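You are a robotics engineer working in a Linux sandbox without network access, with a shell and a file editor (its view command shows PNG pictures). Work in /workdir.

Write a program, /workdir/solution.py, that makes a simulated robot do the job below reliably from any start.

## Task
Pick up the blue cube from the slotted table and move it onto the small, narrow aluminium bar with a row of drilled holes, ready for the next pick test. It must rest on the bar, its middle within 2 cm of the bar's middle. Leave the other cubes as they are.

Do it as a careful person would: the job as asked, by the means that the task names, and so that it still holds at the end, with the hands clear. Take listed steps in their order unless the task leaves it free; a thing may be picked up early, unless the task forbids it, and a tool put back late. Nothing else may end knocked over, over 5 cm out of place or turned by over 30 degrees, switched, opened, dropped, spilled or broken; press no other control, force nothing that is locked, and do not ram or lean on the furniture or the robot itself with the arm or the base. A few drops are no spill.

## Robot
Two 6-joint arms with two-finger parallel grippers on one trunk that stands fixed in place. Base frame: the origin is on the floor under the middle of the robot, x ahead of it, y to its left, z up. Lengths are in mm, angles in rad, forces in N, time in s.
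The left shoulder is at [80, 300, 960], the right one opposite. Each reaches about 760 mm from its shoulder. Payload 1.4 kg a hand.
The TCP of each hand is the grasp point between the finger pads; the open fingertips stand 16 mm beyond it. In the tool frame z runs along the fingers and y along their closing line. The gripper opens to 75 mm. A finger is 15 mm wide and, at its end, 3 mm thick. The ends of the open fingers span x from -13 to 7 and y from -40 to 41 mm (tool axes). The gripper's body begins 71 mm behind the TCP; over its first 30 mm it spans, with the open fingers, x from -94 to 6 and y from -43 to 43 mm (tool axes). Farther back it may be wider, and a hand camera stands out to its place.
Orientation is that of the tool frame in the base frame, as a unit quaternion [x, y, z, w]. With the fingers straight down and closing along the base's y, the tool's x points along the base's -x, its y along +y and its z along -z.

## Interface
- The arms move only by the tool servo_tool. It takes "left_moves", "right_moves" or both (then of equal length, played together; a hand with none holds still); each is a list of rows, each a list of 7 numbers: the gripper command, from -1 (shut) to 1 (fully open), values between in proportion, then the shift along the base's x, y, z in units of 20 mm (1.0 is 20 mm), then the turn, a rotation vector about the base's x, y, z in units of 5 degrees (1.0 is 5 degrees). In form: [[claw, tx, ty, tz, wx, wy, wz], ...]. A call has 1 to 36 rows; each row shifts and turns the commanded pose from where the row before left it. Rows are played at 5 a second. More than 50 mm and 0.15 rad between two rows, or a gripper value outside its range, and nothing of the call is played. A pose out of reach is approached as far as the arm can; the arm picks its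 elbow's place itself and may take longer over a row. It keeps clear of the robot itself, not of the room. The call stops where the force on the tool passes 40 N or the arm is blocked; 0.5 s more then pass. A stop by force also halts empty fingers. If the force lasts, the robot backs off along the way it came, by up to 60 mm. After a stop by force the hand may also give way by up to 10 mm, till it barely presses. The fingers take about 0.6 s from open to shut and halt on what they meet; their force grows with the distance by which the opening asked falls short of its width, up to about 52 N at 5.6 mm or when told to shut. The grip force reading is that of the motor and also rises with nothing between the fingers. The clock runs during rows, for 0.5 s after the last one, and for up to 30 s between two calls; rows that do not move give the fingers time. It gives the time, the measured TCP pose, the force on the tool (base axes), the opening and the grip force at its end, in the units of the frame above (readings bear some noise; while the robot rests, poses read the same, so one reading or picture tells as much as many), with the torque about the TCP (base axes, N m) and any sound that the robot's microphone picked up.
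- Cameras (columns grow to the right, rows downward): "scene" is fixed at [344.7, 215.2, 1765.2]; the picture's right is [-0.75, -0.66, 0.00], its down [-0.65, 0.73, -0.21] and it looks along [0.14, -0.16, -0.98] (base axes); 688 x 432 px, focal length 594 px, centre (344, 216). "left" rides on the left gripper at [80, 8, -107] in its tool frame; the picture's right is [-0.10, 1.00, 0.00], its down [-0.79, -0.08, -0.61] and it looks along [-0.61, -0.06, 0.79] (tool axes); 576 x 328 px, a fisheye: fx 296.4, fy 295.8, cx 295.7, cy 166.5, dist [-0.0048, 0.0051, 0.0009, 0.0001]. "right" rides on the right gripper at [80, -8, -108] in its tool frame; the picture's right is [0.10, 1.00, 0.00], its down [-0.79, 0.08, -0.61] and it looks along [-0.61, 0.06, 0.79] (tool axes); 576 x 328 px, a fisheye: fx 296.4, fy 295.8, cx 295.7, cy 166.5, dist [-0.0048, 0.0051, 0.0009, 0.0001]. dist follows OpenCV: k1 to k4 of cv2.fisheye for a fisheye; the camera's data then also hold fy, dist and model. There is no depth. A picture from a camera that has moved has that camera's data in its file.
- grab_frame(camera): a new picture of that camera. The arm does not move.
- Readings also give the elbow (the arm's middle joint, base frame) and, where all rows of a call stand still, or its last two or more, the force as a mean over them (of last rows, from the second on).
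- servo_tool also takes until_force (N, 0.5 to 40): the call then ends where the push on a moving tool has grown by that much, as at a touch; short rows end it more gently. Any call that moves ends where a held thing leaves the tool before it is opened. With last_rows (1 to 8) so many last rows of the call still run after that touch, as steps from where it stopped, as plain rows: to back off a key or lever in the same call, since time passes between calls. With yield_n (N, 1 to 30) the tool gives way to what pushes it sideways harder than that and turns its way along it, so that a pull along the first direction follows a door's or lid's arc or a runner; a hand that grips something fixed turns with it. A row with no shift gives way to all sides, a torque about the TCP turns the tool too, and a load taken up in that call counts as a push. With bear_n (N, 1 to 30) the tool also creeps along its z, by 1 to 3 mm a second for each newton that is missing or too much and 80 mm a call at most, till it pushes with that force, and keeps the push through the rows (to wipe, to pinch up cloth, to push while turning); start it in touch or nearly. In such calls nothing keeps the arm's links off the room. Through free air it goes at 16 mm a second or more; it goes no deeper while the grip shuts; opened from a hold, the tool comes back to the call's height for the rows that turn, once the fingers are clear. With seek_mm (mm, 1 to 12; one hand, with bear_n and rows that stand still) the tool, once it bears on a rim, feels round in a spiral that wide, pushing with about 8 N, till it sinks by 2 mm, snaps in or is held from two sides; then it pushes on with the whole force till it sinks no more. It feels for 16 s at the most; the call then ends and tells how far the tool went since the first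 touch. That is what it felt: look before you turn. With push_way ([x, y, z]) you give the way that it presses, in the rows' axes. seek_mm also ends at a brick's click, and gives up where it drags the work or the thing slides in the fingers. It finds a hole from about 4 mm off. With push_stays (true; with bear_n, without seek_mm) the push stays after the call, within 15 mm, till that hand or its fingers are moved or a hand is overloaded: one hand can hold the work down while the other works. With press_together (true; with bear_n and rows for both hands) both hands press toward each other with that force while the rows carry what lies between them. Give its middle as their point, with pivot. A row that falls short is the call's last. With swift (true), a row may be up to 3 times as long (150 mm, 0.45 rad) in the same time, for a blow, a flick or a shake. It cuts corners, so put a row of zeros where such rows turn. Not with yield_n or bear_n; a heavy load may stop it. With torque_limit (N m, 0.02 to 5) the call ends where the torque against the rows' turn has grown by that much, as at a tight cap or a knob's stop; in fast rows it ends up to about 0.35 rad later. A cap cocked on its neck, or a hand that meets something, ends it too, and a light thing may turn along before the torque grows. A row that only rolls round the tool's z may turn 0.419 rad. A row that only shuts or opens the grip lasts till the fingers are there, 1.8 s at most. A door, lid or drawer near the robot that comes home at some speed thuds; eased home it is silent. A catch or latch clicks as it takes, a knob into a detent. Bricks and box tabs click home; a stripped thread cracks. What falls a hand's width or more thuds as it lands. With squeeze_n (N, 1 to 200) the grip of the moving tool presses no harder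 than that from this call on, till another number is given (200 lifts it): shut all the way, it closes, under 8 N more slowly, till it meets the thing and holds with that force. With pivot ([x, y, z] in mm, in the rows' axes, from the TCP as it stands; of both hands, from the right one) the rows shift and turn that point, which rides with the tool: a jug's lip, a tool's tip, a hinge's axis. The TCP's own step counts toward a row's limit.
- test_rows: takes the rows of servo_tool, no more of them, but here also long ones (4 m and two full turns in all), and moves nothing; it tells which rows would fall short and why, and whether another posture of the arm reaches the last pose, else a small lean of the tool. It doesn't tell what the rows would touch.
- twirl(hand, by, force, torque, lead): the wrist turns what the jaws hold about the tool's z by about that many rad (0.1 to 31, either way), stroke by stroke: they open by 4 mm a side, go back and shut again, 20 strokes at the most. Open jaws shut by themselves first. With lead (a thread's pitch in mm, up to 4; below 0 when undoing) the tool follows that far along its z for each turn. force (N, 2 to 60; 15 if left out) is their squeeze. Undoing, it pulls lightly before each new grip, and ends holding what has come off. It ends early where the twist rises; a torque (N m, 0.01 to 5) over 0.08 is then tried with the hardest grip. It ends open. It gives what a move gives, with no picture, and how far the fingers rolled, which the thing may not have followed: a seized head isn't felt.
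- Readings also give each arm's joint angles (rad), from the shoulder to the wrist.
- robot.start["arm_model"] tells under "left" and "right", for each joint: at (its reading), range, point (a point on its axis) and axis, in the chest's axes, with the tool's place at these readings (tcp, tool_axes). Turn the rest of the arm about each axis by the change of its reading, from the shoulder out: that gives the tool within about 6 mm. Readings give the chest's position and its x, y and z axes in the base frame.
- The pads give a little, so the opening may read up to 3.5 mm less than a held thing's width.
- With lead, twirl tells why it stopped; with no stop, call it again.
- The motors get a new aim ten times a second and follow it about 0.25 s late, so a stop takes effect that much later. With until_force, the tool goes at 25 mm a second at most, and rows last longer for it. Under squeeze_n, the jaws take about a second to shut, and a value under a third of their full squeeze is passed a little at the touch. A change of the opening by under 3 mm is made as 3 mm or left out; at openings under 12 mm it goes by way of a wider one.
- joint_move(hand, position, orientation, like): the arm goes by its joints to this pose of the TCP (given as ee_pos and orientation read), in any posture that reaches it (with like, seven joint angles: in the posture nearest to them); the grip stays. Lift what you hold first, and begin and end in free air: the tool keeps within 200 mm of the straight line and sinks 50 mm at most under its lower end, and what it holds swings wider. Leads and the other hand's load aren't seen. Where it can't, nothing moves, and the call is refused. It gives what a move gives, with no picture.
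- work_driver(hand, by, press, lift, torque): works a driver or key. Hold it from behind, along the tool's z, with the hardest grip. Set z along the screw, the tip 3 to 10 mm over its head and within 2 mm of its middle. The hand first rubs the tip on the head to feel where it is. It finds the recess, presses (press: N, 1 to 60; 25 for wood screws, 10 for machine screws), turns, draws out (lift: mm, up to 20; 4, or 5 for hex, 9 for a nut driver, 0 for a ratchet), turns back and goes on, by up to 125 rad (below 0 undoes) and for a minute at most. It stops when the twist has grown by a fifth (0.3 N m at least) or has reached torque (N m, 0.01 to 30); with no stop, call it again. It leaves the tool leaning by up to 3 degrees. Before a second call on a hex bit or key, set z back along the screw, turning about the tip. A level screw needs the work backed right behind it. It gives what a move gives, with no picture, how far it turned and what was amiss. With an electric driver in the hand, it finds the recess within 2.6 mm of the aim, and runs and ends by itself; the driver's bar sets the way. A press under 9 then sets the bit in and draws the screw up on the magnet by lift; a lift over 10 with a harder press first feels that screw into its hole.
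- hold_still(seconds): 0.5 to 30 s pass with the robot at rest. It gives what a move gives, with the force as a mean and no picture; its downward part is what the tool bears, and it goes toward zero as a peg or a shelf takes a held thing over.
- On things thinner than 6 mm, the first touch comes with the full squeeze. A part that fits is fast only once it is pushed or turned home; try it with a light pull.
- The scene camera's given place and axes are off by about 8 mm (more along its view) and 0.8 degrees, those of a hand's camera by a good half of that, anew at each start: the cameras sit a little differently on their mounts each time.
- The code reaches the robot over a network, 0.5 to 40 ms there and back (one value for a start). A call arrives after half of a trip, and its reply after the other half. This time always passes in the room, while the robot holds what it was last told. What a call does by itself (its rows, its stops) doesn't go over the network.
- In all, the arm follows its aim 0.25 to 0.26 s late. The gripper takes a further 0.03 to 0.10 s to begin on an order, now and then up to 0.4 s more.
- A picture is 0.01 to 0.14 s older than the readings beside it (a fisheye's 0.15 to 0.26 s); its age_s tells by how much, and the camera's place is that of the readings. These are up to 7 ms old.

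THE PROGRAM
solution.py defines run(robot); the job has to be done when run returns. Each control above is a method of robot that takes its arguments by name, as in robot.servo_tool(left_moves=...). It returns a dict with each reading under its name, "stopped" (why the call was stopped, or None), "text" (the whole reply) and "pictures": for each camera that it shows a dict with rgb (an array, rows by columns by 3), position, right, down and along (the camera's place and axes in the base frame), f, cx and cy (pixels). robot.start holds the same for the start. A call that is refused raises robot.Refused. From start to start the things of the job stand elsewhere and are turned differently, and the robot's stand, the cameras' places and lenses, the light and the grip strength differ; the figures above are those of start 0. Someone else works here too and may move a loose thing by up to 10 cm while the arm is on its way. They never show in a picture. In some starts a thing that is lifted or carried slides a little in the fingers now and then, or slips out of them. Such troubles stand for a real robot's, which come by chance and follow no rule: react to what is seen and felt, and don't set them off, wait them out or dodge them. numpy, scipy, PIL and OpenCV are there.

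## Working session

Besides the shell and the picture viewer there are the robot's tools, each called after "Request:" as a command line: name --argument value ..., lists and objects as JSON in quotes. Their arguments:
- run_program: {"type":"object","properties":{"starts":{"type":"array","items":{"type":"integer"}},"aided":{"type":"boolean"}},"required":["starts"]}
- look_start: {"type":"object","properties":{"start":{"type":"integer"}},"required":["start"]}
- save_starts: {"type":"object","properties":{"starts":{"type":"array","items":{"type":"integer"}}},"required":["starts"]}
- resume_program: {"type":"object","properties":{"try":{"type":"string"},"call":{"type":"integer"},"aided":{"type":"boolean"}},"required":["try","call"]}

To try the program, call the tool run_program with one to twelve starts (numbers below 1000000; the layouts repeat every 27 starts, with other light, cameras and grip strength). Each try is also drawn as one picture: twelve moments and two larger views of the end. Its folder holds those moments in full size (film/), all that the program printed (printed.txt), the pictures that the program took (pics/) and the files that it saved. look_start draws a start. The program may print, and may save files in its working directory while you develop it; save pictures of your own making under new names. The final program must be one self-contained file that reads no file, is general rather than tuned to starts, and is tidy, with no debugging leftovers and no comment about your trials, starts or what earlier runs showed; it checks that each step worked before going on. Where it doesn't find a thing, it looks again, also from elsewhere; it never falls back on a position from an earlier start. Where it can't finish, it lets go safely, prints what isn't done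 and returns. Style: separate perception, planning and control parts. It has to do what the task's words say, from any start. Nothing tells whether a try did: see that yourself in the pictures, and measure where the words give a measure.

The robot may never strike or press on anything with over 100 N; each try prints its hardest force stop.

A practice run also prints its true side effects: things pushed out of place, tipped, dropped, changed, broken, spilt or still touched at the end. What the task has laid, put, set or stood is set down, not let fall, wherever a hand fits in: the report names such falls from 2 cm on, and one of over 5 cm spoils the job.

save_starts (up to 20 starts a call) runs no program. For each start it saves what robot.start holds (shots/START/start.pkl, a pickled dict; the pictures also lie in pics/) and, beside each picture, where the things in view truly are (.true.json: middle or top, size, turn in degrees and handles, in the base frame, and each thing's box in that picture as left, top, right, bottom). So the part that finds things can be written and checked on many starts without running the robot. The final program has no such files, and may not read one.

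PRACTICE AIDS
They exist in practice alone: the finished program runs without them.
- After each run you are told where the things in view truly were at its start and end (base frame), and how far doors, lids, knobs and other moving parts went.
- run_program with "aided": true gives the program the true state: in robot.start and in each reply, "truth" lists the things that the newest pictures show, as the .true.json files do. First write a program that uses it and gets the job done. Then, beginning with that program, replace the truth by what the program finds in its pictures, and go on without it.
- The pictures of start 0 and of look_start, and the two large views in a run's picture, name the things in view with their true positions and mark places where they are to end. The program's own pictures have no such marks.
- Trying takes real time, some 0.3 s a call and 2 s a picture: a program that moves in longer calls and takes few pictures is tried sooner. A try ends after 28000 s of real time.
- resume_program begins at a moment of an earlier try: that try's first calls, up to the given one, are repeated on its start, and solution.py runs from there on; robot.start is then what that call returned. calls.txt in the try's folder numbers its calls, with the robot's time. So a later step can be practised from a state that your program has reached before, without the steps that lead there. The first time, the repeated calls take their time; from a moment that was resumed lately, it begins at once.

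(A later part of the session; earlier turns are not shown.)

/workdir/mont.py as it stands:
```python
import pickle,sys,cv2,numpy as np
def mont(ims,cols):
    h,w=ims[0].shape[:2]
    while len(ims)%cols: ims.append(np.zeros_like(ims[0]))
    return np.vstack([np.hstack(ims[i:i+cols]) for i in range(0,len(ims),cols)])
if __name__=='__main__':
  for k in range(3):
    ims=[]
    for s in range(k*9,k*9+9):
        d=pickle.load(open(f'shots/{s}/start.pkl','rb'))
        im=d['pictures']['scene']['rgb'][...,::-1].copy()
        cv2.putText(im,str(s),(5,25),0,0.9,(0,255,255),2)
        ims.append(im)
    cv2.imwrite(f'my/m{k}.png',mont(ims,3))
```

```bash
cd /workdir && cat src/b_perc.py
```

```text
# ======================================================================================
# Perception
# ======================================================================================

EDGE_BLUR = 1.5  # pixels
GLARE = 225      # grey value from which a reflection may wash out a hole


@dataclass(frozen=True)
class View:
    """A picture with its camera, whose axes are the picture's right, its down and the view."""
    rgb: np.ndarray
    camera: Pose
    focal: np.ndarray
    centre: np.ndarray
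    fisheye: object  # distortion coefficients, or None for a plain lens

    @classmethod
    def of(cls, picture):
        axes = Rotation.from_matrix(np.column_stack([picture[key] for key in ("right", "down", "along")]))
        return cls(np.asarray(picture["rgb"], np.float32),
                   Pose(np.array(picture["position"], float), axes.as_matrix()),
                   np.array([picture["f"], picture.get("fy", picture["f"])]),
                   np.array([picture["cx"], picture["cy"]]) - 0.5,
                   picture["dist"] if picture.get("model") == "fisheye" else None)

    def grey(self, blur):
        return cv2.GaussianBlur(self.rgb.mean(axis=2), (0, 0), blur)

    def _distortion(self, angle):
        return np.polyval([*self.fisheye[::-1], 1.0], angle ** 2)

    def project(self, points):
        local = (points - self.camera.position) @ self.camera.axes
        if self.fisheye is None:
            return self.centre + self.focal * local[..., :2] / np.maximum(local[..., 2:], 1e-6)
        angle = np.arctan2(np.linalg.norm(local[..., :2], axis=-1, keepdims=True), local[..., 2:])
        return self.centre + self.focal * unit(local[..., :2]) * angle * self._distortion(angle)

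    def rays(self, pixels):
        flat = (pixels - self.centre) / self.focal
        radius = np.linalg.norm(flat, axis=-1, keepdims=True)
        angle = np.arctan(radius)
        if self.fisheye is not None:
            for _ in range(4):
                angle = radius / self._distortion(angle)
        return np.concatenate([unit(flat) * np.sin(angle), np.cos(angle)], axis=-1) @ self.camera.axes.T

    def at_height(self, pixels, z):
        rays = self.rays(pixels)
        return self.camera.position + rays * (z - self.camera.position[2]) / np.minimum(rays[..., 2:], -1e-3)

    def contains(self, pixels, margin=2):
        size = np.array(self.rgb.shape[1::-1])
        return np.all((pixels >= margin) & (pixels <= size - 1 - margin), axis=-1)


def sample(image, pixels):
    """Bilinear values of a one-channel image at (column, row) positions."""
    return ndimage.map_coordinates(image, [pixels[..., 1], pixels[..., 0]], order=1, mode="nearest")


def robust_fit(misfit, start, scales, firmness=0.0):
    """Gauss-Newton fit that discounts misfits beyond each of the scales in turn.

    firmness draws each parameter toward zero.
    """
    values = np.array(start, float)
    nudges = 1e-5 * np.eye(len(values))
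    pull = np.eye(len(values)) * (np.square(firmness) + 1e-9)
    for scale in scales:
        off = misfit(values)
        slopes = np.array([misfit(values + nudge) - off for nudge in nudges]) / 1e-5
        smooth = np.abs(slopes).max(axis=0) < 1e4
        weighted = slopes * smooth / (1 + (off / scale) ** 2) ** 2
        values -= np.linalg.lstsq(weighted @ slopes.T + pull, weighted @ off + pull @ values, rcond=None)[0]
    return values


# ---- The table -----------------------------------------------------------------------

@dataclass(frozen=True)
class SlotFit:
    correction: np.ndarray  # turns the camera's given axes into its true ones
    height: float           # of the camera over the table
    phase: float            # distance across the slots from the camera to a slot's middle


@dataclass(frozen=True)
class Table:
    z: float
    slot_heading: float
    outline: np.ndarray  # polygon round the part that was seen
    clutter: np.ndarray  # x, y and height of spots where something stands

    def inset(self, point):
        return cv2.pointPolygonTest(self.outline, (float(point[0]), float(point[1])), True)

    def height_near(self, points, radius):
        near = level_distance(np.reshape(points, (-1, 1, 3)), self.clutter) < radius
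        return self.clutter[near.any(axis=0), 2].max(initial=0.0)

    def without(self, points, radius):
        near = level_distance(np.reshape(points, (-1, 1, 3)), self.clutter) < radius
        return replace(self, clutter=self.clutter[~near.any(axis=0)])

    def with_bar(self, bar):
        spine = hole_places(bar)
        spine[:, 2] = BAR_HEIGHT
        return replace(self, clutter=np.vstack([self.without(spine, BAR_WIDTH).clutter, spine]))


def straight_edges(view):
    """Pixels on strong, straight edges, and the direction to their lighter side."""
    grey = view.grey(1.0)
    gy, gx = np.gradient(grey)
    slope = np.hypot(gx, gy)
    strong = np.nonzero((slope > 0.1 * grey) & (slope > 3))
    pixels = np.column_stack(strong[::-1]).astype(float)
    xx, xy, yy = (cv2.GaussianBlur(part, (0, 0), 2.5)[strong] for part in (gx * gx, gx * gy, gy * gy))
    angle = np.arctan2(2 * xy, xx - yy) / 2
    normals = np.column_stack([np.cos(angle), np.sin(angle)])
    normals *= np.sign(normals[:, 0] * gx[strong] + normals[:, 1] * gy[strong])[:, None]
    before, here, after = (sample(slope, pixels + step * normals) for step in (-1, 0, 1))
    straight = np.hypot(2 * xy, xx - yy) > 0.8 * (xx + yy)
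    keep = (here > before) & (here >= after) & straight & view.contains(pixels)
    peak = 0.5 * (after - before)[keep] / (2 * here - before - after)[keep]
    return pixels[keep] + peak[:, None] * normals[keep], normals[keep]


def across_slots(rays, rotation):
    """How far across the slots the turned rays meet the table, per unit of camera height."""
    turned = rays @ rotation.T
    return turned[:, 0] / np.maximum(-turned[:, 2], 0.02)


def align_with_slots(rays, planes):
    """The rotation after which the edges run along y, as seen in their falling into sharp lines."""
    lean = robust_fit(lambda slant: planes @ [slant[0], 1, slant[1]], np.zeros(2), np.geomspace(0.2, 0.05, 8))

    def sharpness(option):
        angles = np.arctan(across_slots(rays, turn([-option[1], 0, option[0]])))
        counts = np.bincount(((angles + 2) / 0.002).astype(int))
        return np.sum(np.convolve(counts, [1, 2, 1]) ** 2)

    for step in (0.008, 0.002):
        lean = max((lean + step * np.array(move) for move in product(range(-6, 7), repeat=2)), key=sharpness)
    return turn([-lean[1], 0, lean[0]])


def fit_slots(view, heights, slot_heading, doubt):
    """A camera's attitude and height from the parallel, evenly spaced slots; None if they don't show.

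    heights are the camera heights to consider; doubt is the angle by which its axes may be off.
    """
    pixels, normals = straight_edges(view)
    to_table = turn(UP * (np.pi / 2 - slot_heading))
    rays, lighter, onward = (view.rays(pixels + step) @ to_table.T
                             for step in (0, normals, normals[:, ::-1] * [1, -1]))
    planes = unit(np.cross(rays, onward))
    spacing = view.focal[0] * SLOT_PITCH / np.median(heights) * rays[:, 2] ** 2 / np.hypot(rays[:, 0], rays[:, 2])
    grey = view.grey(0.6)
    rib, slot, next_rib = (sample(grey, pixels + normals * part * spacing[:, None]) for part in (0.15, -0.1, -0.45))
    keep = np.flatnonzero((rays[:, 2] < -0.12) & (spacing > 7) & (np.abs(planes[:, 1]) < doubt + 0.05)
                          & (next_rib - slot > 0.3 * (rib - slot)))
    if len(keep) < 300:
        return None
    keep = keep[rib[keep] > 0.45 * np.median(rib[keep])][::1 + len(keep) // 2000]
    rays, lighter, planes = rays[keep], lighter[keep], planes[keep]

    aligned = align_with_slots(rays, planes)
    side = np.sign(across_slots(lighter, aligned) - across_slots(rays, aligned))

    def places(fit, directions):
        return fit[3] * across_slots(directions, turn(fit[:3])) - fit[4]

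    def pixels_off(fit):
        place = places(fit, rays)
        pixel_size = np.maximum(np.abs(places(fit, lighter) - place), 0.05)
        blurred_half_width = ((SLOT_WIDTH / 2 / pixel_size) ** 4 + EDGE_BLUR ** 4) ** 0.25
        return wrap(place, SLOT_PITCH) / pixel_size - side * blurred_half_width

    def fit_from(pitch):
        rotation = turn([0, pitch, 0]) @ aligned
        middles = np.outer(heights, across_slots(rays, rotation)) - side * SLOT_WIDTH / 2
        comb = np.exp(2j * np.pi * middles / SLOT_PITCH).sum(axis=1)
        top = np.argmax(np.abs(comb))
        guess = [*turn_between(np.eye(3), rotation), heights[top], np.angle(comb[top]) * SLOT_PITCH / (2 * np.pi)]
        return robust_fit(pixels_off, guess, np.geomspace(4.0, 1.0, 12))

    best = min(map(fit_from, np.arange(-doubt, doubt, 0.025)), key=lambda fit: np.minimum(pixels_off(fit) ** 2, 1).sum())
    good = np.abs(pixels_off(best)) < 1.0
    per_slot = np.unique(np.round(places(best, rays)[good] / SLOT_PITCH), return_counts=True)[1]
    if (good.mean() < 0.5 or np.sum(per_slot > 30) < 3 or not heights.min() < best[3] < heights.max()
            or np.linalg.norm(best[:3]) > 1.5 * doubt):
        return None
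    return SlotFit(to_table.T @ turn(best[:3]) @ to_table, best[3], best[4])


def main_edge_heading(view):
    """The level direction in which most edges of an overhead view run."""
    pixels, normals = straight_edges(view)
    z = np.median(TABLE_HEIGHTS)
    along = view.at_height(pixels + normals[:, ::-1] * [1, -1], z) - view.at_height(pixels, z)
    degrees = np.round(np.degrees(np.arctan2(along[:, 1], along[:, 0]))).astype(int) % 180
    votes = ndimage.gaussian_filter1d(np.bincount(degrees, minlength=180).astype(float), 3, mode="wrap")
    return np.radians(np.argmax(votes))


def find_table(view):
    """The table under an overhead view, and that view levelled; None if it doesn't show.

    The table extends as far as its slots do. Where a slot is interrupted, something stands:
    a flat fixture if the gap is long, else a thing as tall as a cube.
    """
    rough_heading = main_edge_heading(view)
    slots = fit_slots(view, view.camera.position[2] - TABLE_HEIGHTS, rough_heading, 0.06)
    if slots is None:
        return None
    yaw = turn_between(np.eye(3), slots.correction)[2]
    view = replace(view, camera=Pose(view.camera.position, turn(-UP * yaw) @ slots.correction @ view.camera.axes))
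    frame = Pose.upright(view.camera.position - UP * slots.height, rough_heading - yaw - np.pi / 2)

    step = 4.0
    across, along = np.meshgrid(slots.phase + SLOT_PITCH * np.arange(-20, 21), np.arange(-1000, 1000, step),
                                indexing="ij")
    spots = frame.apply(np.stack([across, along, np.zeros_like(along)], axis=-1))
    light = view.rgb.max(axis=2)
    profile = [ndimage.uniform_filter1d(sample(light, view.project(spots + frame.axes[:, 0] * side * SLOT_WIDTH)), 3)
               for side in (-0.9, -0.15, 0.15, 0.9)]
    in_view = view.contains(view.project(spots), 8)

    def runs(flags, length):
        return ndimage.binary_opening(flags, np.ones((1, round(length / step))))

    is_slot = runs(in_view & (np.maximum(*profile[1:3]) < 0.88 * np.minimum(*profile[::3]) - 3), 28)
    patches, _ = ndimage.label(runs(is_slot, 60))
    slots_spanned = [rows.stop - rows.start for rows, _ in ndimage.find_objects(patches)]
    surface = np.isin(patches, 1 + np.flatnonzero(np.array(slots_spanned) >= 4))
    if not surface.any():
        return None
    table = Table(frame.position[2], rough_heading - yaw,
                  cv2.convexHull(spots[surface][:, :2].astype(np.float32)), np.zeros((0, 3)))
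    covered = runs(in_view & ~is_slot, 16)
    spots[..., 2] = np.where(runs(covered, 150), FIXTURE_HEIGHT, CUBE)
    clutter = [spot for spot in spots[covered] if table.inset(spot) > 10]
    return replace(table, clutter=np.reshape(clutter, (-1, 3))), view


# ---- The cube ------------------------------------------------------------------------

CUBE_EDGES = np.array([edge for edge in product((-1, 0, 1), repeat=3) if np.count_nonzero(edge) == 2])

# How firmly a fit keeps to its guess: shifts along the cube's axes, then turns about them.
AT_KNOWN_HEIGHT = np.array([0.02, 0.02, 10, 2000, 2000, 2])
UPRIGHT = np.array([0.02, 0.02, 0.02, 500, 500, 2])
BETWEEN_JAWS = np.array([0.02, 0.1, 0.02, 80, 10, 300])
ANY_WAY = np.array([0.02, 0.02, 0.02, 5, 5, 2])


def blue_mask(view):
    rgb = cv2.GaussianBlur(view.rgb, (0, 0), 0.8)
    mask = rgb[..., 2] - rgb[..., :2].max(axis=2) > 0.2 * rgb[..., 2] + 3
    return cv2.morphologyEx(mask.astype(np.uint8), cv2.MORPH_OPEN, np.ones((3, 3), np.uint8))


def steepest_change(view, pixels, normals, reach):
    """How far along its normal from each pixel the colour changes most, and by how much."""
    steps = np.arange(-reach - 1, reach + 1.1, 0.25)
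    lines = pixels[:, None] + steps[:, None] * normals[:, None]
    strips = lines + np.multiply.outer([-1.5, 0, 1.5], normals[:, None, ::-1] * [1, -1])
    colours = np.stack([sample(view.rgb[..., channel], strips).mean(axis=0) for channel in range(3)], axis=-1)
    change = np.linalg.norm(colours[:, 8:] - colours[:, :-8], axis=-1)
    return steps[4 + change.argmax(axis=1)], change.max(axis=1)


def blue_outlines(view):
    """The outline of each blue patch, in pixels."""
    for contour in cv2.findContours(blue_mask(view), cv2.RETR_EXTERNAL, cv2.CHAIN_APPROX_NONE)[0]:
        pixels = contour[:, 0].astype(float)
        outward = unit(np.roll(pixels, -3, axis=0) - np.roll(pixels, 3, axis=0))[:, ::-1] * [-1, 1]
        keep = np.flatnonzero(view.contains(pixels, 3))[::1 + len(pixels) // 200]
        if cv2.contourArea(contour) > 150 and len(keep) > 30:
            pixels, outward = pixels[keep] + outward[keep], outward[keep]
            yield pixels + steepest_change(view, pixels, outward, 2)[0][:, None] * outward


def visible_edges(cube, eye):
    """Both ends of each edge of the faces that are clearly turned to the eye."""
    local = cube.inverse().apply(eye)
    edges = CUBE_EDGES[(CUBE_EDGES * local).max(axis=1) >= min(CUBE / 2 + 5, np.abs(local).max())]
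    return [cube.apply((edges + end * (edges == 0)) * CUBE / 2) for end in (-1, 1)]


def adjusted(pose, change):
    return pose @ Pose(change[:3], turn(change[3:]))


def fit_to_outline(view, outline, guess, firmness):
    """The change to the guess that brings the cube's edges nearest to an outline."""
    eye, rays = view.camera.position, view.rays(outline)

    def pixels_off(change):
        first, last = (unit(ends - eye) for ends in visible_edges(adjusted(guess, change), eye))
        normals = unit(np.cross(first, last))
        beside = rays @ normals.T
        beyond = np.maximum(rays @ np.cross(first, normals).T, rays @ np.cross(normals, last).T).clip(0)
        angles = np.copysign(np.hypot(beside, beyond), beside)
        return view.focal[0] * angles[np.arange(len(rays)), np.abs(angles).argmin(axis=1)]

    return robust_fit(pixels_off, np.zeros(6), np.geomspace(15.0, 2.0, 14), firmness)


def fit_to_edges(view, guess, change, firmness):
    """Draws the cube's edges onto those in the picture; gives the pose and the share that is borne out."""
    for reach in (4, 4, 3, 3):
        cube = adjusted(guess, change)
        first, last = (cube.inverse().apply(ends) for ends in visible_edges(cube, view.camera.position))
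        points, onward = (np.vstack([first + (last - first) * (part + lead) for part in np.linspace(0.1, 0.9, 12)])
                          for lead in (0, 0.01))
        pixels = view.project(cube.apply(points))
        normals = unit(view.project(cube.apply(onward)) - pixels)[:, ::-1] * [1, -1]
        offsets, strength = steepest_change(view, pixels, normals, reach)
        usable = (strength > 5) & view.contains(pixels)

        def pixels_off(change):
            moved = view.project(adjusted(guess, change).apply(points)) - pixels
            return usable * ((moved * normals).sum(axis=1) - offsets)

        change = robust_fit(pixels_off, change, (reach, 2.0, 1.5), firmness)
    return adjusted(guess, change), np.mean(usable & (np.abs(pixels_off(change)) < 1.2))


def fit_cube(view, outline, guesses, firmness):
    """The best cube pose for a blue patch, and how well the picture bears it out, from 0 to 1.

    The patch may take in the cube's mirror image below it, so its upper half is also tried alone.
    """
    blue = blue_mask(view)
    body = 0.4 * CUBE * np.array(list(product((-1, -0.3, 0.3, 1), repeat=3)))
    elevation = view.rays(outline)[:, 2]
    fits = []
    for part, guess in product((outline, outline[elevation >= np.median(elevation)]), guesses):
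        cube, share = fit_to_edges(view, guess, fit_to_outline(view, part, guess, firmness), firmness)
        fits.append((cube, share * min(1.0, sample(blue, view.project(cube.apply(body))).mean() / 0.9)))
        if fits[-1][1] > 0.88:
            break
    return best_fit(fits)


def best_fit(fits):
    return max(fits, key=lambda fit: fit[1], default=(None, 0.0))


def find_cube(view, table, support=0.0):
    """The blue cube seen from afar, taken to stand upright that high over the table; or None."""
    z = table.z + support + CUBE / 2
    fits = []
    for outline in blue_outlines(view):
        spots = view.at_height(outline, z)
        middle = spots.mean(axis=0)
        if table.inset(middle) > -150 and 0.4 * CUBE < level_distance(spots, middle).mean() < 1.5 * CUBE:
            guesses = [Pose.upright(middle, heading) for heading in np.radians([0, 30, 60])]
            fits.append(fit_cube(view, outline, guesses, AT_KNOWN_HEIGHT))
    cube, quality = best_fit(fits)
    return Pose.upright([*cube.position[:2], z], cube.heading) if quality > 0.4 else None


def outlines_near(view, position, radius):
    """Each cube-sized blue outline near a position, with its middle at the same distance.

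    Of a patch that runs on into a blue background, only the part at that position is taken.
    """
    eye = view.camera.position
    for outline in blue_outlines(view):
        spots = eye + np.linalg.norm(position - eye) * view.rays(outline)
        if np.linalg.norm(spots - spots.mean(axis=0), axis=1).max() > 1.8 * CUBE:
            near = np.linalg.norm(spots - position, axis=1) < 1.1 * CUBE
            outline, spots = outline[near], spots[near]
        if len(spots) > 20:
            middle = spots.mean(axis=0)
            if np.linalg.norm(middle - position) < radius and np.linalg.norm(spots.std(axis=0)) > 0.3 * CUBE:
                yield outline, middle


def measure_resting_cube(view, expected):
    """The blue cube's pose from close by, upright unless it clearly leans on something; or None."""
    patches = [(outline, [Pose.upright(middle, expected.heading + yaw) for yaw in np.radians([0, -30, 30])])
               for outline, middle in outlines_near(view, expected.position, 3 * CUBE)]
    level = Pose.upright(expected.position, expected.heading)
    cube, quality = best_fit(fit_cube(view, outline, [level, *guesses], UPRIGHT) for outline, guesses in patches)
    fits = [(cube and Pose.upright(cube.position, cube.heading), quality)]
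    if quality < 0.8:
        for outline, guesses in patches:
            cube, quality = fit_cube(view, outline, [expected, *guesses], ANY_WAY)
            fits.append((cube, quality - 0.15))
    cube, quality = best_fit(fits)
    return relabelled(cube, level.axes) if quality > 0.5 else None


def measure_held_cube(view, expected):
    """The pose of the cube between the jaws, which close along its y; or None."""
    guesses = [expected @ Pose(np.zeros(3), turn([0, pitch, 0])) for pitch in (0, -0.3, 0.3)]
    cube, quality = best_fit(fit_cube(view, outline, [*guesses, Pose(middle, expected.axes)], BETWEEN_JAWS)
                             for outline, middle in outlines_near(view, expected.position, CUBE))
    return cube if quality > 0.5 else None


# ---- The bar -------------------------------------------------------------------------

def hole_places(bar):
    return bar.apply(HOLES[:, None] * [1.0, 0.0, 0.0])


def lies_over(cube, bar):
    return np.all(np.abs(bar.inverse().apply(cube.position)[:2]) < [BAR_LENGTH / 2, BAR_WIDTH / 2])


class BarEvidence:
    """Signs of the bar in a view redrawn from straight above, at 1 mm a pixel, at the bar's top."""

    def __init__(self, view, corner, size):
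        self.corner = corner
        x, y = np.meshgrid(np.arange(size[0]), np.arange(size[1]))
        pixels = view.project(corner + np.stack([x, y, np.zeros_like(x)], axis=-1))
        grey = cv2.GaussianBlur(sample(view.grey(0.4), pixels), (0, 0), 1.0)
        blue = cv2.dilate(sample(blue_mask(view), pixels), np.ones((13, 13), np.uint8))
        ring = cv2.circle(np.zeros((15, 15), np.uint8), (7, 7), 6, 1)
        around = cv2.erode(grey, ring, borderValue=0)
        self.visible = (view.contains(pixels, 6) & (blue == 0) & (grey < GLARE)).astype(np.float32)
        self.spot = (around - grey) / (around + 10) * view.contains(pixels)
        self.spot_nearby = cv2.dilate(self.spot, np.ones((5, 5), np.uint8))
        self.edge = (np.hypot(*np.gradient(np.log(grey + 10))) / 0.04).clip(0, 1) * self.visible

    def holes(self):
        """The middles of the clearest small dark spots."""
        labels, count = ndimage.label(self.spot > 0.12)
        names = np.arange(1, count + 1)
        clearest = names[np.argsort(ndimage.sum_labels(self.spot, labels, names))[::-1][:40]]
        return np.reshape(ndimage.center_of_mass(self.spot, labels, clearest), (-1, 2))[:, ::-1]

    def judge(self, middles, headings):
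        """For each placing of the bar: its score, the holes seen, and those that should show but don't."""
        along = np.column_stack([np.cos(headings), np.sin(headings)])[:, None]

        def at(image, points):
            points = np.array(points, float)
            return sample(image, middles[:, None] + points[:, :1] * along + points[:, 1:] * along[..., ::-1] * [-1, 1])

        row = [(x, 0) for x in HOLES]
        rim = [*product(np.linspace(-50, 50, 8), (-BAR_WIDTH / 2, BAR_WIDTH / 2)),
               *product((-BAR_LENGTH / 2, BAR_LENGTH / 2), np.linspace(-18, 18, 5))]
        face = list(product(np.linspace(-50, 50, 12), (-14, 14)))
        strength = at(self.spot_nearby, row)
        seen = strength > 0.12
        missing = (~seen & (at(self.visible, row) > 0.5)).sum(axis=1)
        score = ((strength / 0.25).clip(0, 1) * seen).sum(axis=1) - missing
        score += 2 * (at(self.edge, rim).mean(axis=1) - at(self.edge, face).mean(axis=1))
        return score, seen.sum(axis=1), missing


def find_bar(view, table, expected=None, doubt=15.0):
    """The middle of the bar's top and its direction, from its row of holes; or None.

    Four holes have to show. Near an expected pose, which may be off by about doubt, any that
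    aren't hidden will do. A row that fits about as well shifted by one hole isn't taken.
    """
    if expected is None:
        low, high = table.outline.min(axis=(0, 1)) - 100, table.outline.max(axis=(0, 1)) + 100
        headings = np.radians(np.arange(0, 180, 1.5))
    else:
        low, high = expected.position[:2] - 120, expected.position[:2] + 120
        headings = expected.heading + np.radians(np.arange(-9, 9.1, 1.0))
    evidence = BarEvidence(view, np.array([*low, table.z + BAR_HEIGHT]), (high - low).astype(int))
    holes = evidence.holes()
    if not len(holes):
        return None
    hole, offset, heading = (grid.ravel() for grid in np.meshgrid(np.arange(len(holes)), HOLES, headings))
    middles = holes[hole] - offset[:, None] * np.column_stack([np.cos(heading), np.sin(heading)])
    score, seen, missing = evidence.judge(middles, heading)
    plausible = (seen >= 4) & (score > 3.2)
    if expected is not None:
        plausible |= (missing == 0) & (score > 0.8)
        score -= level_distance(low + middles, expected.position) / doubt
    best = np.argmax(score)
    lead = score[best] - score[level_distance(middles, middles[best]) > 12].max(initial=-0.5)
    if not plausible[best] or lead < (0.8 if expected or seen[best] == 5 else 1.5):
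        return None

    along = np.array([np.cos(heading[best]), np.sin(heading[best])])
    apart = np.linalg.norm((middles[best] + HOLES[:, None] * along)[:, None] - holes, axis=-1)
    matched = apart.min(axis=1) < 5
    offsets, places = HOLES[matched], holes[apart.argmin(axis=1)[matched]]
    if np.ptp(offsets) > 40:
        along = unit(np.polyfit(offsets, places, 1)[0])
    elif expected is not None:
        along = expected.axes[:2, 0]
    middle = low + (places - offsets[:, None] * along).mean(axis=0)
    return Pose.upright([*middle, table.z + BAR_HEIGHT], math.atan2(along[1], along[0]))


def locate_bar(view, table, expected, doubt=15.0):
    """The bar where it is expected, if anywhere, or else wherever it shows; or None."""
    return (expected and find_bar(view, table, expected, doubt)) or find_bar(view, table)


# ---- The fingers ---------------------------------------------------------------------

def find_mount_shift(view, brightness):
    """How far a hand camera sits from its given place, from the open fingers' dark, tapering ends.

    view has its camera in the tool frame; brightness is a mean of log-grey pictures.
    """
    rim = [(side * (1.3 + 0.2 * back), -back, side, 0) for back in range(2, 28, 3) for side in (-1, 1)]
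    rim += [(across, 0, 0, 1.5) for across in (-0.5, 0, 0.5)]
    points = np.array([FINGERTIP * [1, finger, 1] + [0, y, z] for finger in (-1, 1) for y, z, _, _ in rim])
    outward = np.array([[0, y, z] for _, _, y, z in rim] * 2)
    shift = np.zeros(3)
    for step, count, spread in ((2.0, 8, 1.3), (0.5, 5, 0.7)):
        options = shift + step * np.array(list(product(range(-count, count + 1), repeat=3)))
        outside, inside = (sample(brightness, view.project(points + side * outward - options[:, None]))
                           for side in (spread, -spread))
        contrast = np.tanh(outside - inside).mean(axis=1) - 1e-4 * (options ** 2).sum(axis=1)
        shift = options[np.argmax(contrast)]
    return shift if contrast.max() > 0.15 else np.zeros(3)
```

```bash
cd /workdir && cat src/z_dev.py src/y_slip.py rec.py show.py moved.py; ls; ls tries 2>/dev/null | tail -20
```

```text
# ---- DEV ----
import pickle, time, sys
np.set_printoptions(precision=1, suppress=True, linewidth=200, legacy='1.25')
_run = run
class _Spy:
    def __init__(s, robot):
        s.r = robot; s.start = robot.start; s.Refused = robot.Refused; s.truth = {}; s.out = open('trace.txt', 'w'); s.rec = []; s.n = 0
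    def p(s, *a): print(*a, file=s.out, flush=True)
    def stack(s):
        f = sys._getframe(2); o = []
        while f and f.f_code.co_name != 'run': o.append(f.f_code.co_name); f = f.f_back
        return '/'.join(x for x in o[::-1] if x != '_drive')
    def servo_tool(s, **k):
        r = s.r.servo_tool(**k); s.n += 1; h = list(k)[0][:-6]; hand = sys._getframe(1).f_locals['self']
        s.p(s.n, r['clock'], h[0], s.stack(), 'aim', hand._aim.position, 'err', np.array(r[h + '_ee_pos']) - hand._aim.position, 'tilt %.0f slack %.0f' % (np.degrees(np.arccos(-hand.arm.as_true(hand._aim).axes[2, 2])), hand.arm.slack(hand.arm.as_true(hand._aim))), 'F', r[h + '_force'], r[h + '_grip_width'], r['stopped'] or '', [(a, b) for a, b in r.items() if not a.startswith(('left', 'right', 'chest')) and a not in ('stopped', 'text', 'clock', 'truth', 'pictures')] or '')
        return r
    def grab_frame(s, camera):
        r = s.r.grab_frame(camera=camera); s.n += 1; s.truth = {x['name']: x for x in r.get('truth', [])}; s.cam = camera
        return r
    def __getattr__(s, n): return getattr(s.r, n)
def _watch(name, spy):
    f = globals()[name]
    def g(view, *a):
        t = time.process_time(); o = f(view, *a); t = time.process_time() - t
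        def plain(x):
            if isinstance(x, View): return dict(_t='View', rgb=x.rgb.astype(np.uint8), camera=plain(x.camera), focal=x.focal, centre=x.centre, fisheye=x.fisheye)
            if isinstance(x, (Pose, Table, SlotFit)): return dict(_t=type(x).__name__, **x.__dict__)
            return x
        if name == 'fit_slots':
            if o is None: spy.rec.append((name, spy.n, [plain(x) for x in (view, *a)], None, spy.truth))
            spy.p('   ', spy.n, name, spy.cam, o and (np.degrees(turn_between(np.eye(3), o.correction)), round(o.height, 1), round(o.height - (a[0][0] + a[0][-1]) / 2, 1))); return o
        T = spy.truth.get('drilled aluminium bar' if name == 'find_bar' else 'blue cube'); e = ''
        if T: e = f"true {T['centre']} {T['yaw']} tilt {T['tilt']}"
        if T and o: e += f" ERR {o.position - T['centre']} {wrap(np.degrees(o.heading) - T['yaw'], 90):.1f}"
        spy.p('   ', spy.n, name, spy.cam, o and f'{o.position} {np.degrees(o.heading):.0f} lean {np.degrees(np.arccos(min(1,o.axes[2, 2]))):.1f}', e, '%.1fs' % t)
        spy.rec.append((name, spy.n, [plain(x) for x in (view, *a)], plain(o), spy.truth))
        return o
    globals()[name] = g
def run(robot):
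    spy = _Spy(robot)
    for n in ('fit_slots', 'find_cube', 'find_bar', 'measure_resting_cube', 'measure_held_cube'): _watch(n, spy)
    try: _run(spy)
    finally: pickle.dump(spy.rec, open('rec.pkl', 'wb'))
# inject: let the cube go near the bar once
_rng=np.random.default_rng(int(abs(time.time()*1e6))%2**31)
_sb=Job.see_bar; _done=[]
def see_bar(self,hand,placed,expected,doubt):
    if not _done:
        _done.append(1)
        side=expected.axes[:,1]*_rng.choice([-1,1])
        if self.table.inset(expected.position+side*70)<10: side=-side
        off=side*_rng.uniform(18,45)+expected.axes[:,0]*_rng.uniform(-25,25)
        print('inject slip',off)
        self.carry(hand,placed.shifted(off))
        hand._grip=0.6; hand._drive(UP*10,pause=2); hand._grip=SHUT; hand._drive(np.zeros(3),pause=4)
    return _sb(self,hand,placed,expected,doubt)
Job.see_bar=see_bar
import pickle,glob,numpy as np,cv2,perc
from perc import *
from mont import mont
np.set_printoptions(precision=1, suppress=True, linewidth=200, legacy='1.25')
def un(x):
    if isinstance(x,dict) and '_t' in x:
        d={k:un(v) for k,v in x.items() if k!='_t'}
        if x['_t']=='View': d['rgb']=d['rgb'].astype(np.float32)
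        return getattr(perc,x['_t'])(**d)
    return x
def recs(pat,name=None):
    for f in sorted(glob.glob(f'runs/{pat}/rec.pkl')):
        for nm,n,a,o,t in pickle.load(open(f,'rb')):
            if name in (None,nm): yield f.split('/')[1],n,[un(x) for x in a],un(o),t
def img(v): return np.ascontiguousarray(v.rgb.astype(np.uint8)[...,::-1])
def draw_bar(im,v,b,c=(0,255,0)):
    for p in v.project(hole_places(b)): cv2.circle(im,tuple(int(round(x)) for x in np.clip(p,-5000,5000)),4,c,1)
def draw_cube(im,v,cube,c=(0,255,0)):
    for a,b in zip(*visible_edges(cube,v.camera.position)):
        cv2.polylines(im,[np.round(v.project(np.linspace(a,b,8))).astype(np.int32)],False,c,1)
from rec import *
import sys
ims=[]
for spec in sys.argv[1:]:
    d,n0=spec.split(':'); im=None
    for r,n,a,o,t in recs(d):
        if n!=int(n0): continue
        v=a[0]
        if im is None: im=img(v); c=None
        if isinstance(o,Pose):
            bar=len(a)>1 and isinstance(a[1],Table) and abs(o.position[2]-a[1].z-12)<.01
            (draw_bar if bar else draw_cube)(im,v,o) if bar or v.fisheye is not None else 0
            c=v.project(o.position)
    if v.fisheye is None:
        im=cv2.resize(im,(576,328)) if c is None else cv2.warpAffine(im,np.array([[3,0,288-3*c[0]],[0,3,164-3*c[1]]]),(576,328),flags=cv2.INTER_CUBIC)
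    cv2.putText(im,spec,(5,320),0,0.6,(0,255,255)); ims.append(im)
cv2.imwrite('my/fp.png',mont(ims,3))
import sys,glob,re,numpy as np
for f in sorted(glob.glob(f'runs/{sys.argv[1]}/trace.txt')):
    L=open(f).read().splitlines(); o=[]
    def pos(l):
        m=re.search(r'(scene|left|right) \[([^\]]*)\]',l); return m and np.array(m.group(2).split(),float)
    prev={}
    for l in L:
        w=l.split()
        if not l.startswith(' '):
            if 'set_grip' in l: prev.pop('cube',None)
            m=re.search(r'F \[[^\]]*\] ([\d.]+) (.*)',l)
            if m.group(2).strip(): o.append(f'{w[0]} {m.group(1)} {m.group(2)}')
            continue
        if w[3]=='None': o.append(f'{w[0]} {w[1]} {w[2]} None'); continue
        k={'find_cube':'cube','measure_resting_cube':'cube','find_bar':'bar'}.get(w[1])
        if k:
            p=pos(l)
            if k in prev and np.linalg.norm((p-prev[k][0])[:2])>(7 if prev[k][1]==w[2]!='scene' else 25): o.append(f'{w[0]} {k} moved {np.round(p-prev[k][0])}')
            prev[k]=p,w[2]
        m=re.search(r'lean ([\d.]+)',l)
        if m and float(m.group(1))>5: o.append(f'{w[0]} {w[1][8:12]} lean {m.group(1)}')
    print(f.split('/')[1],'; '.join(o))
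build.sh
c1.py
f1.py
k1.py
kin.py
mont.py
moved.py
my
p1.py
perc.py
pics
rec.py
runs
shots
show.py
solution.py
src
start0
t1.py
t10.py
t11.py
t2.py
t3.py
t4.py
t5.py
t6.py
t7.py
t8.py
t9.py
tab.py
util.py
v.py
```

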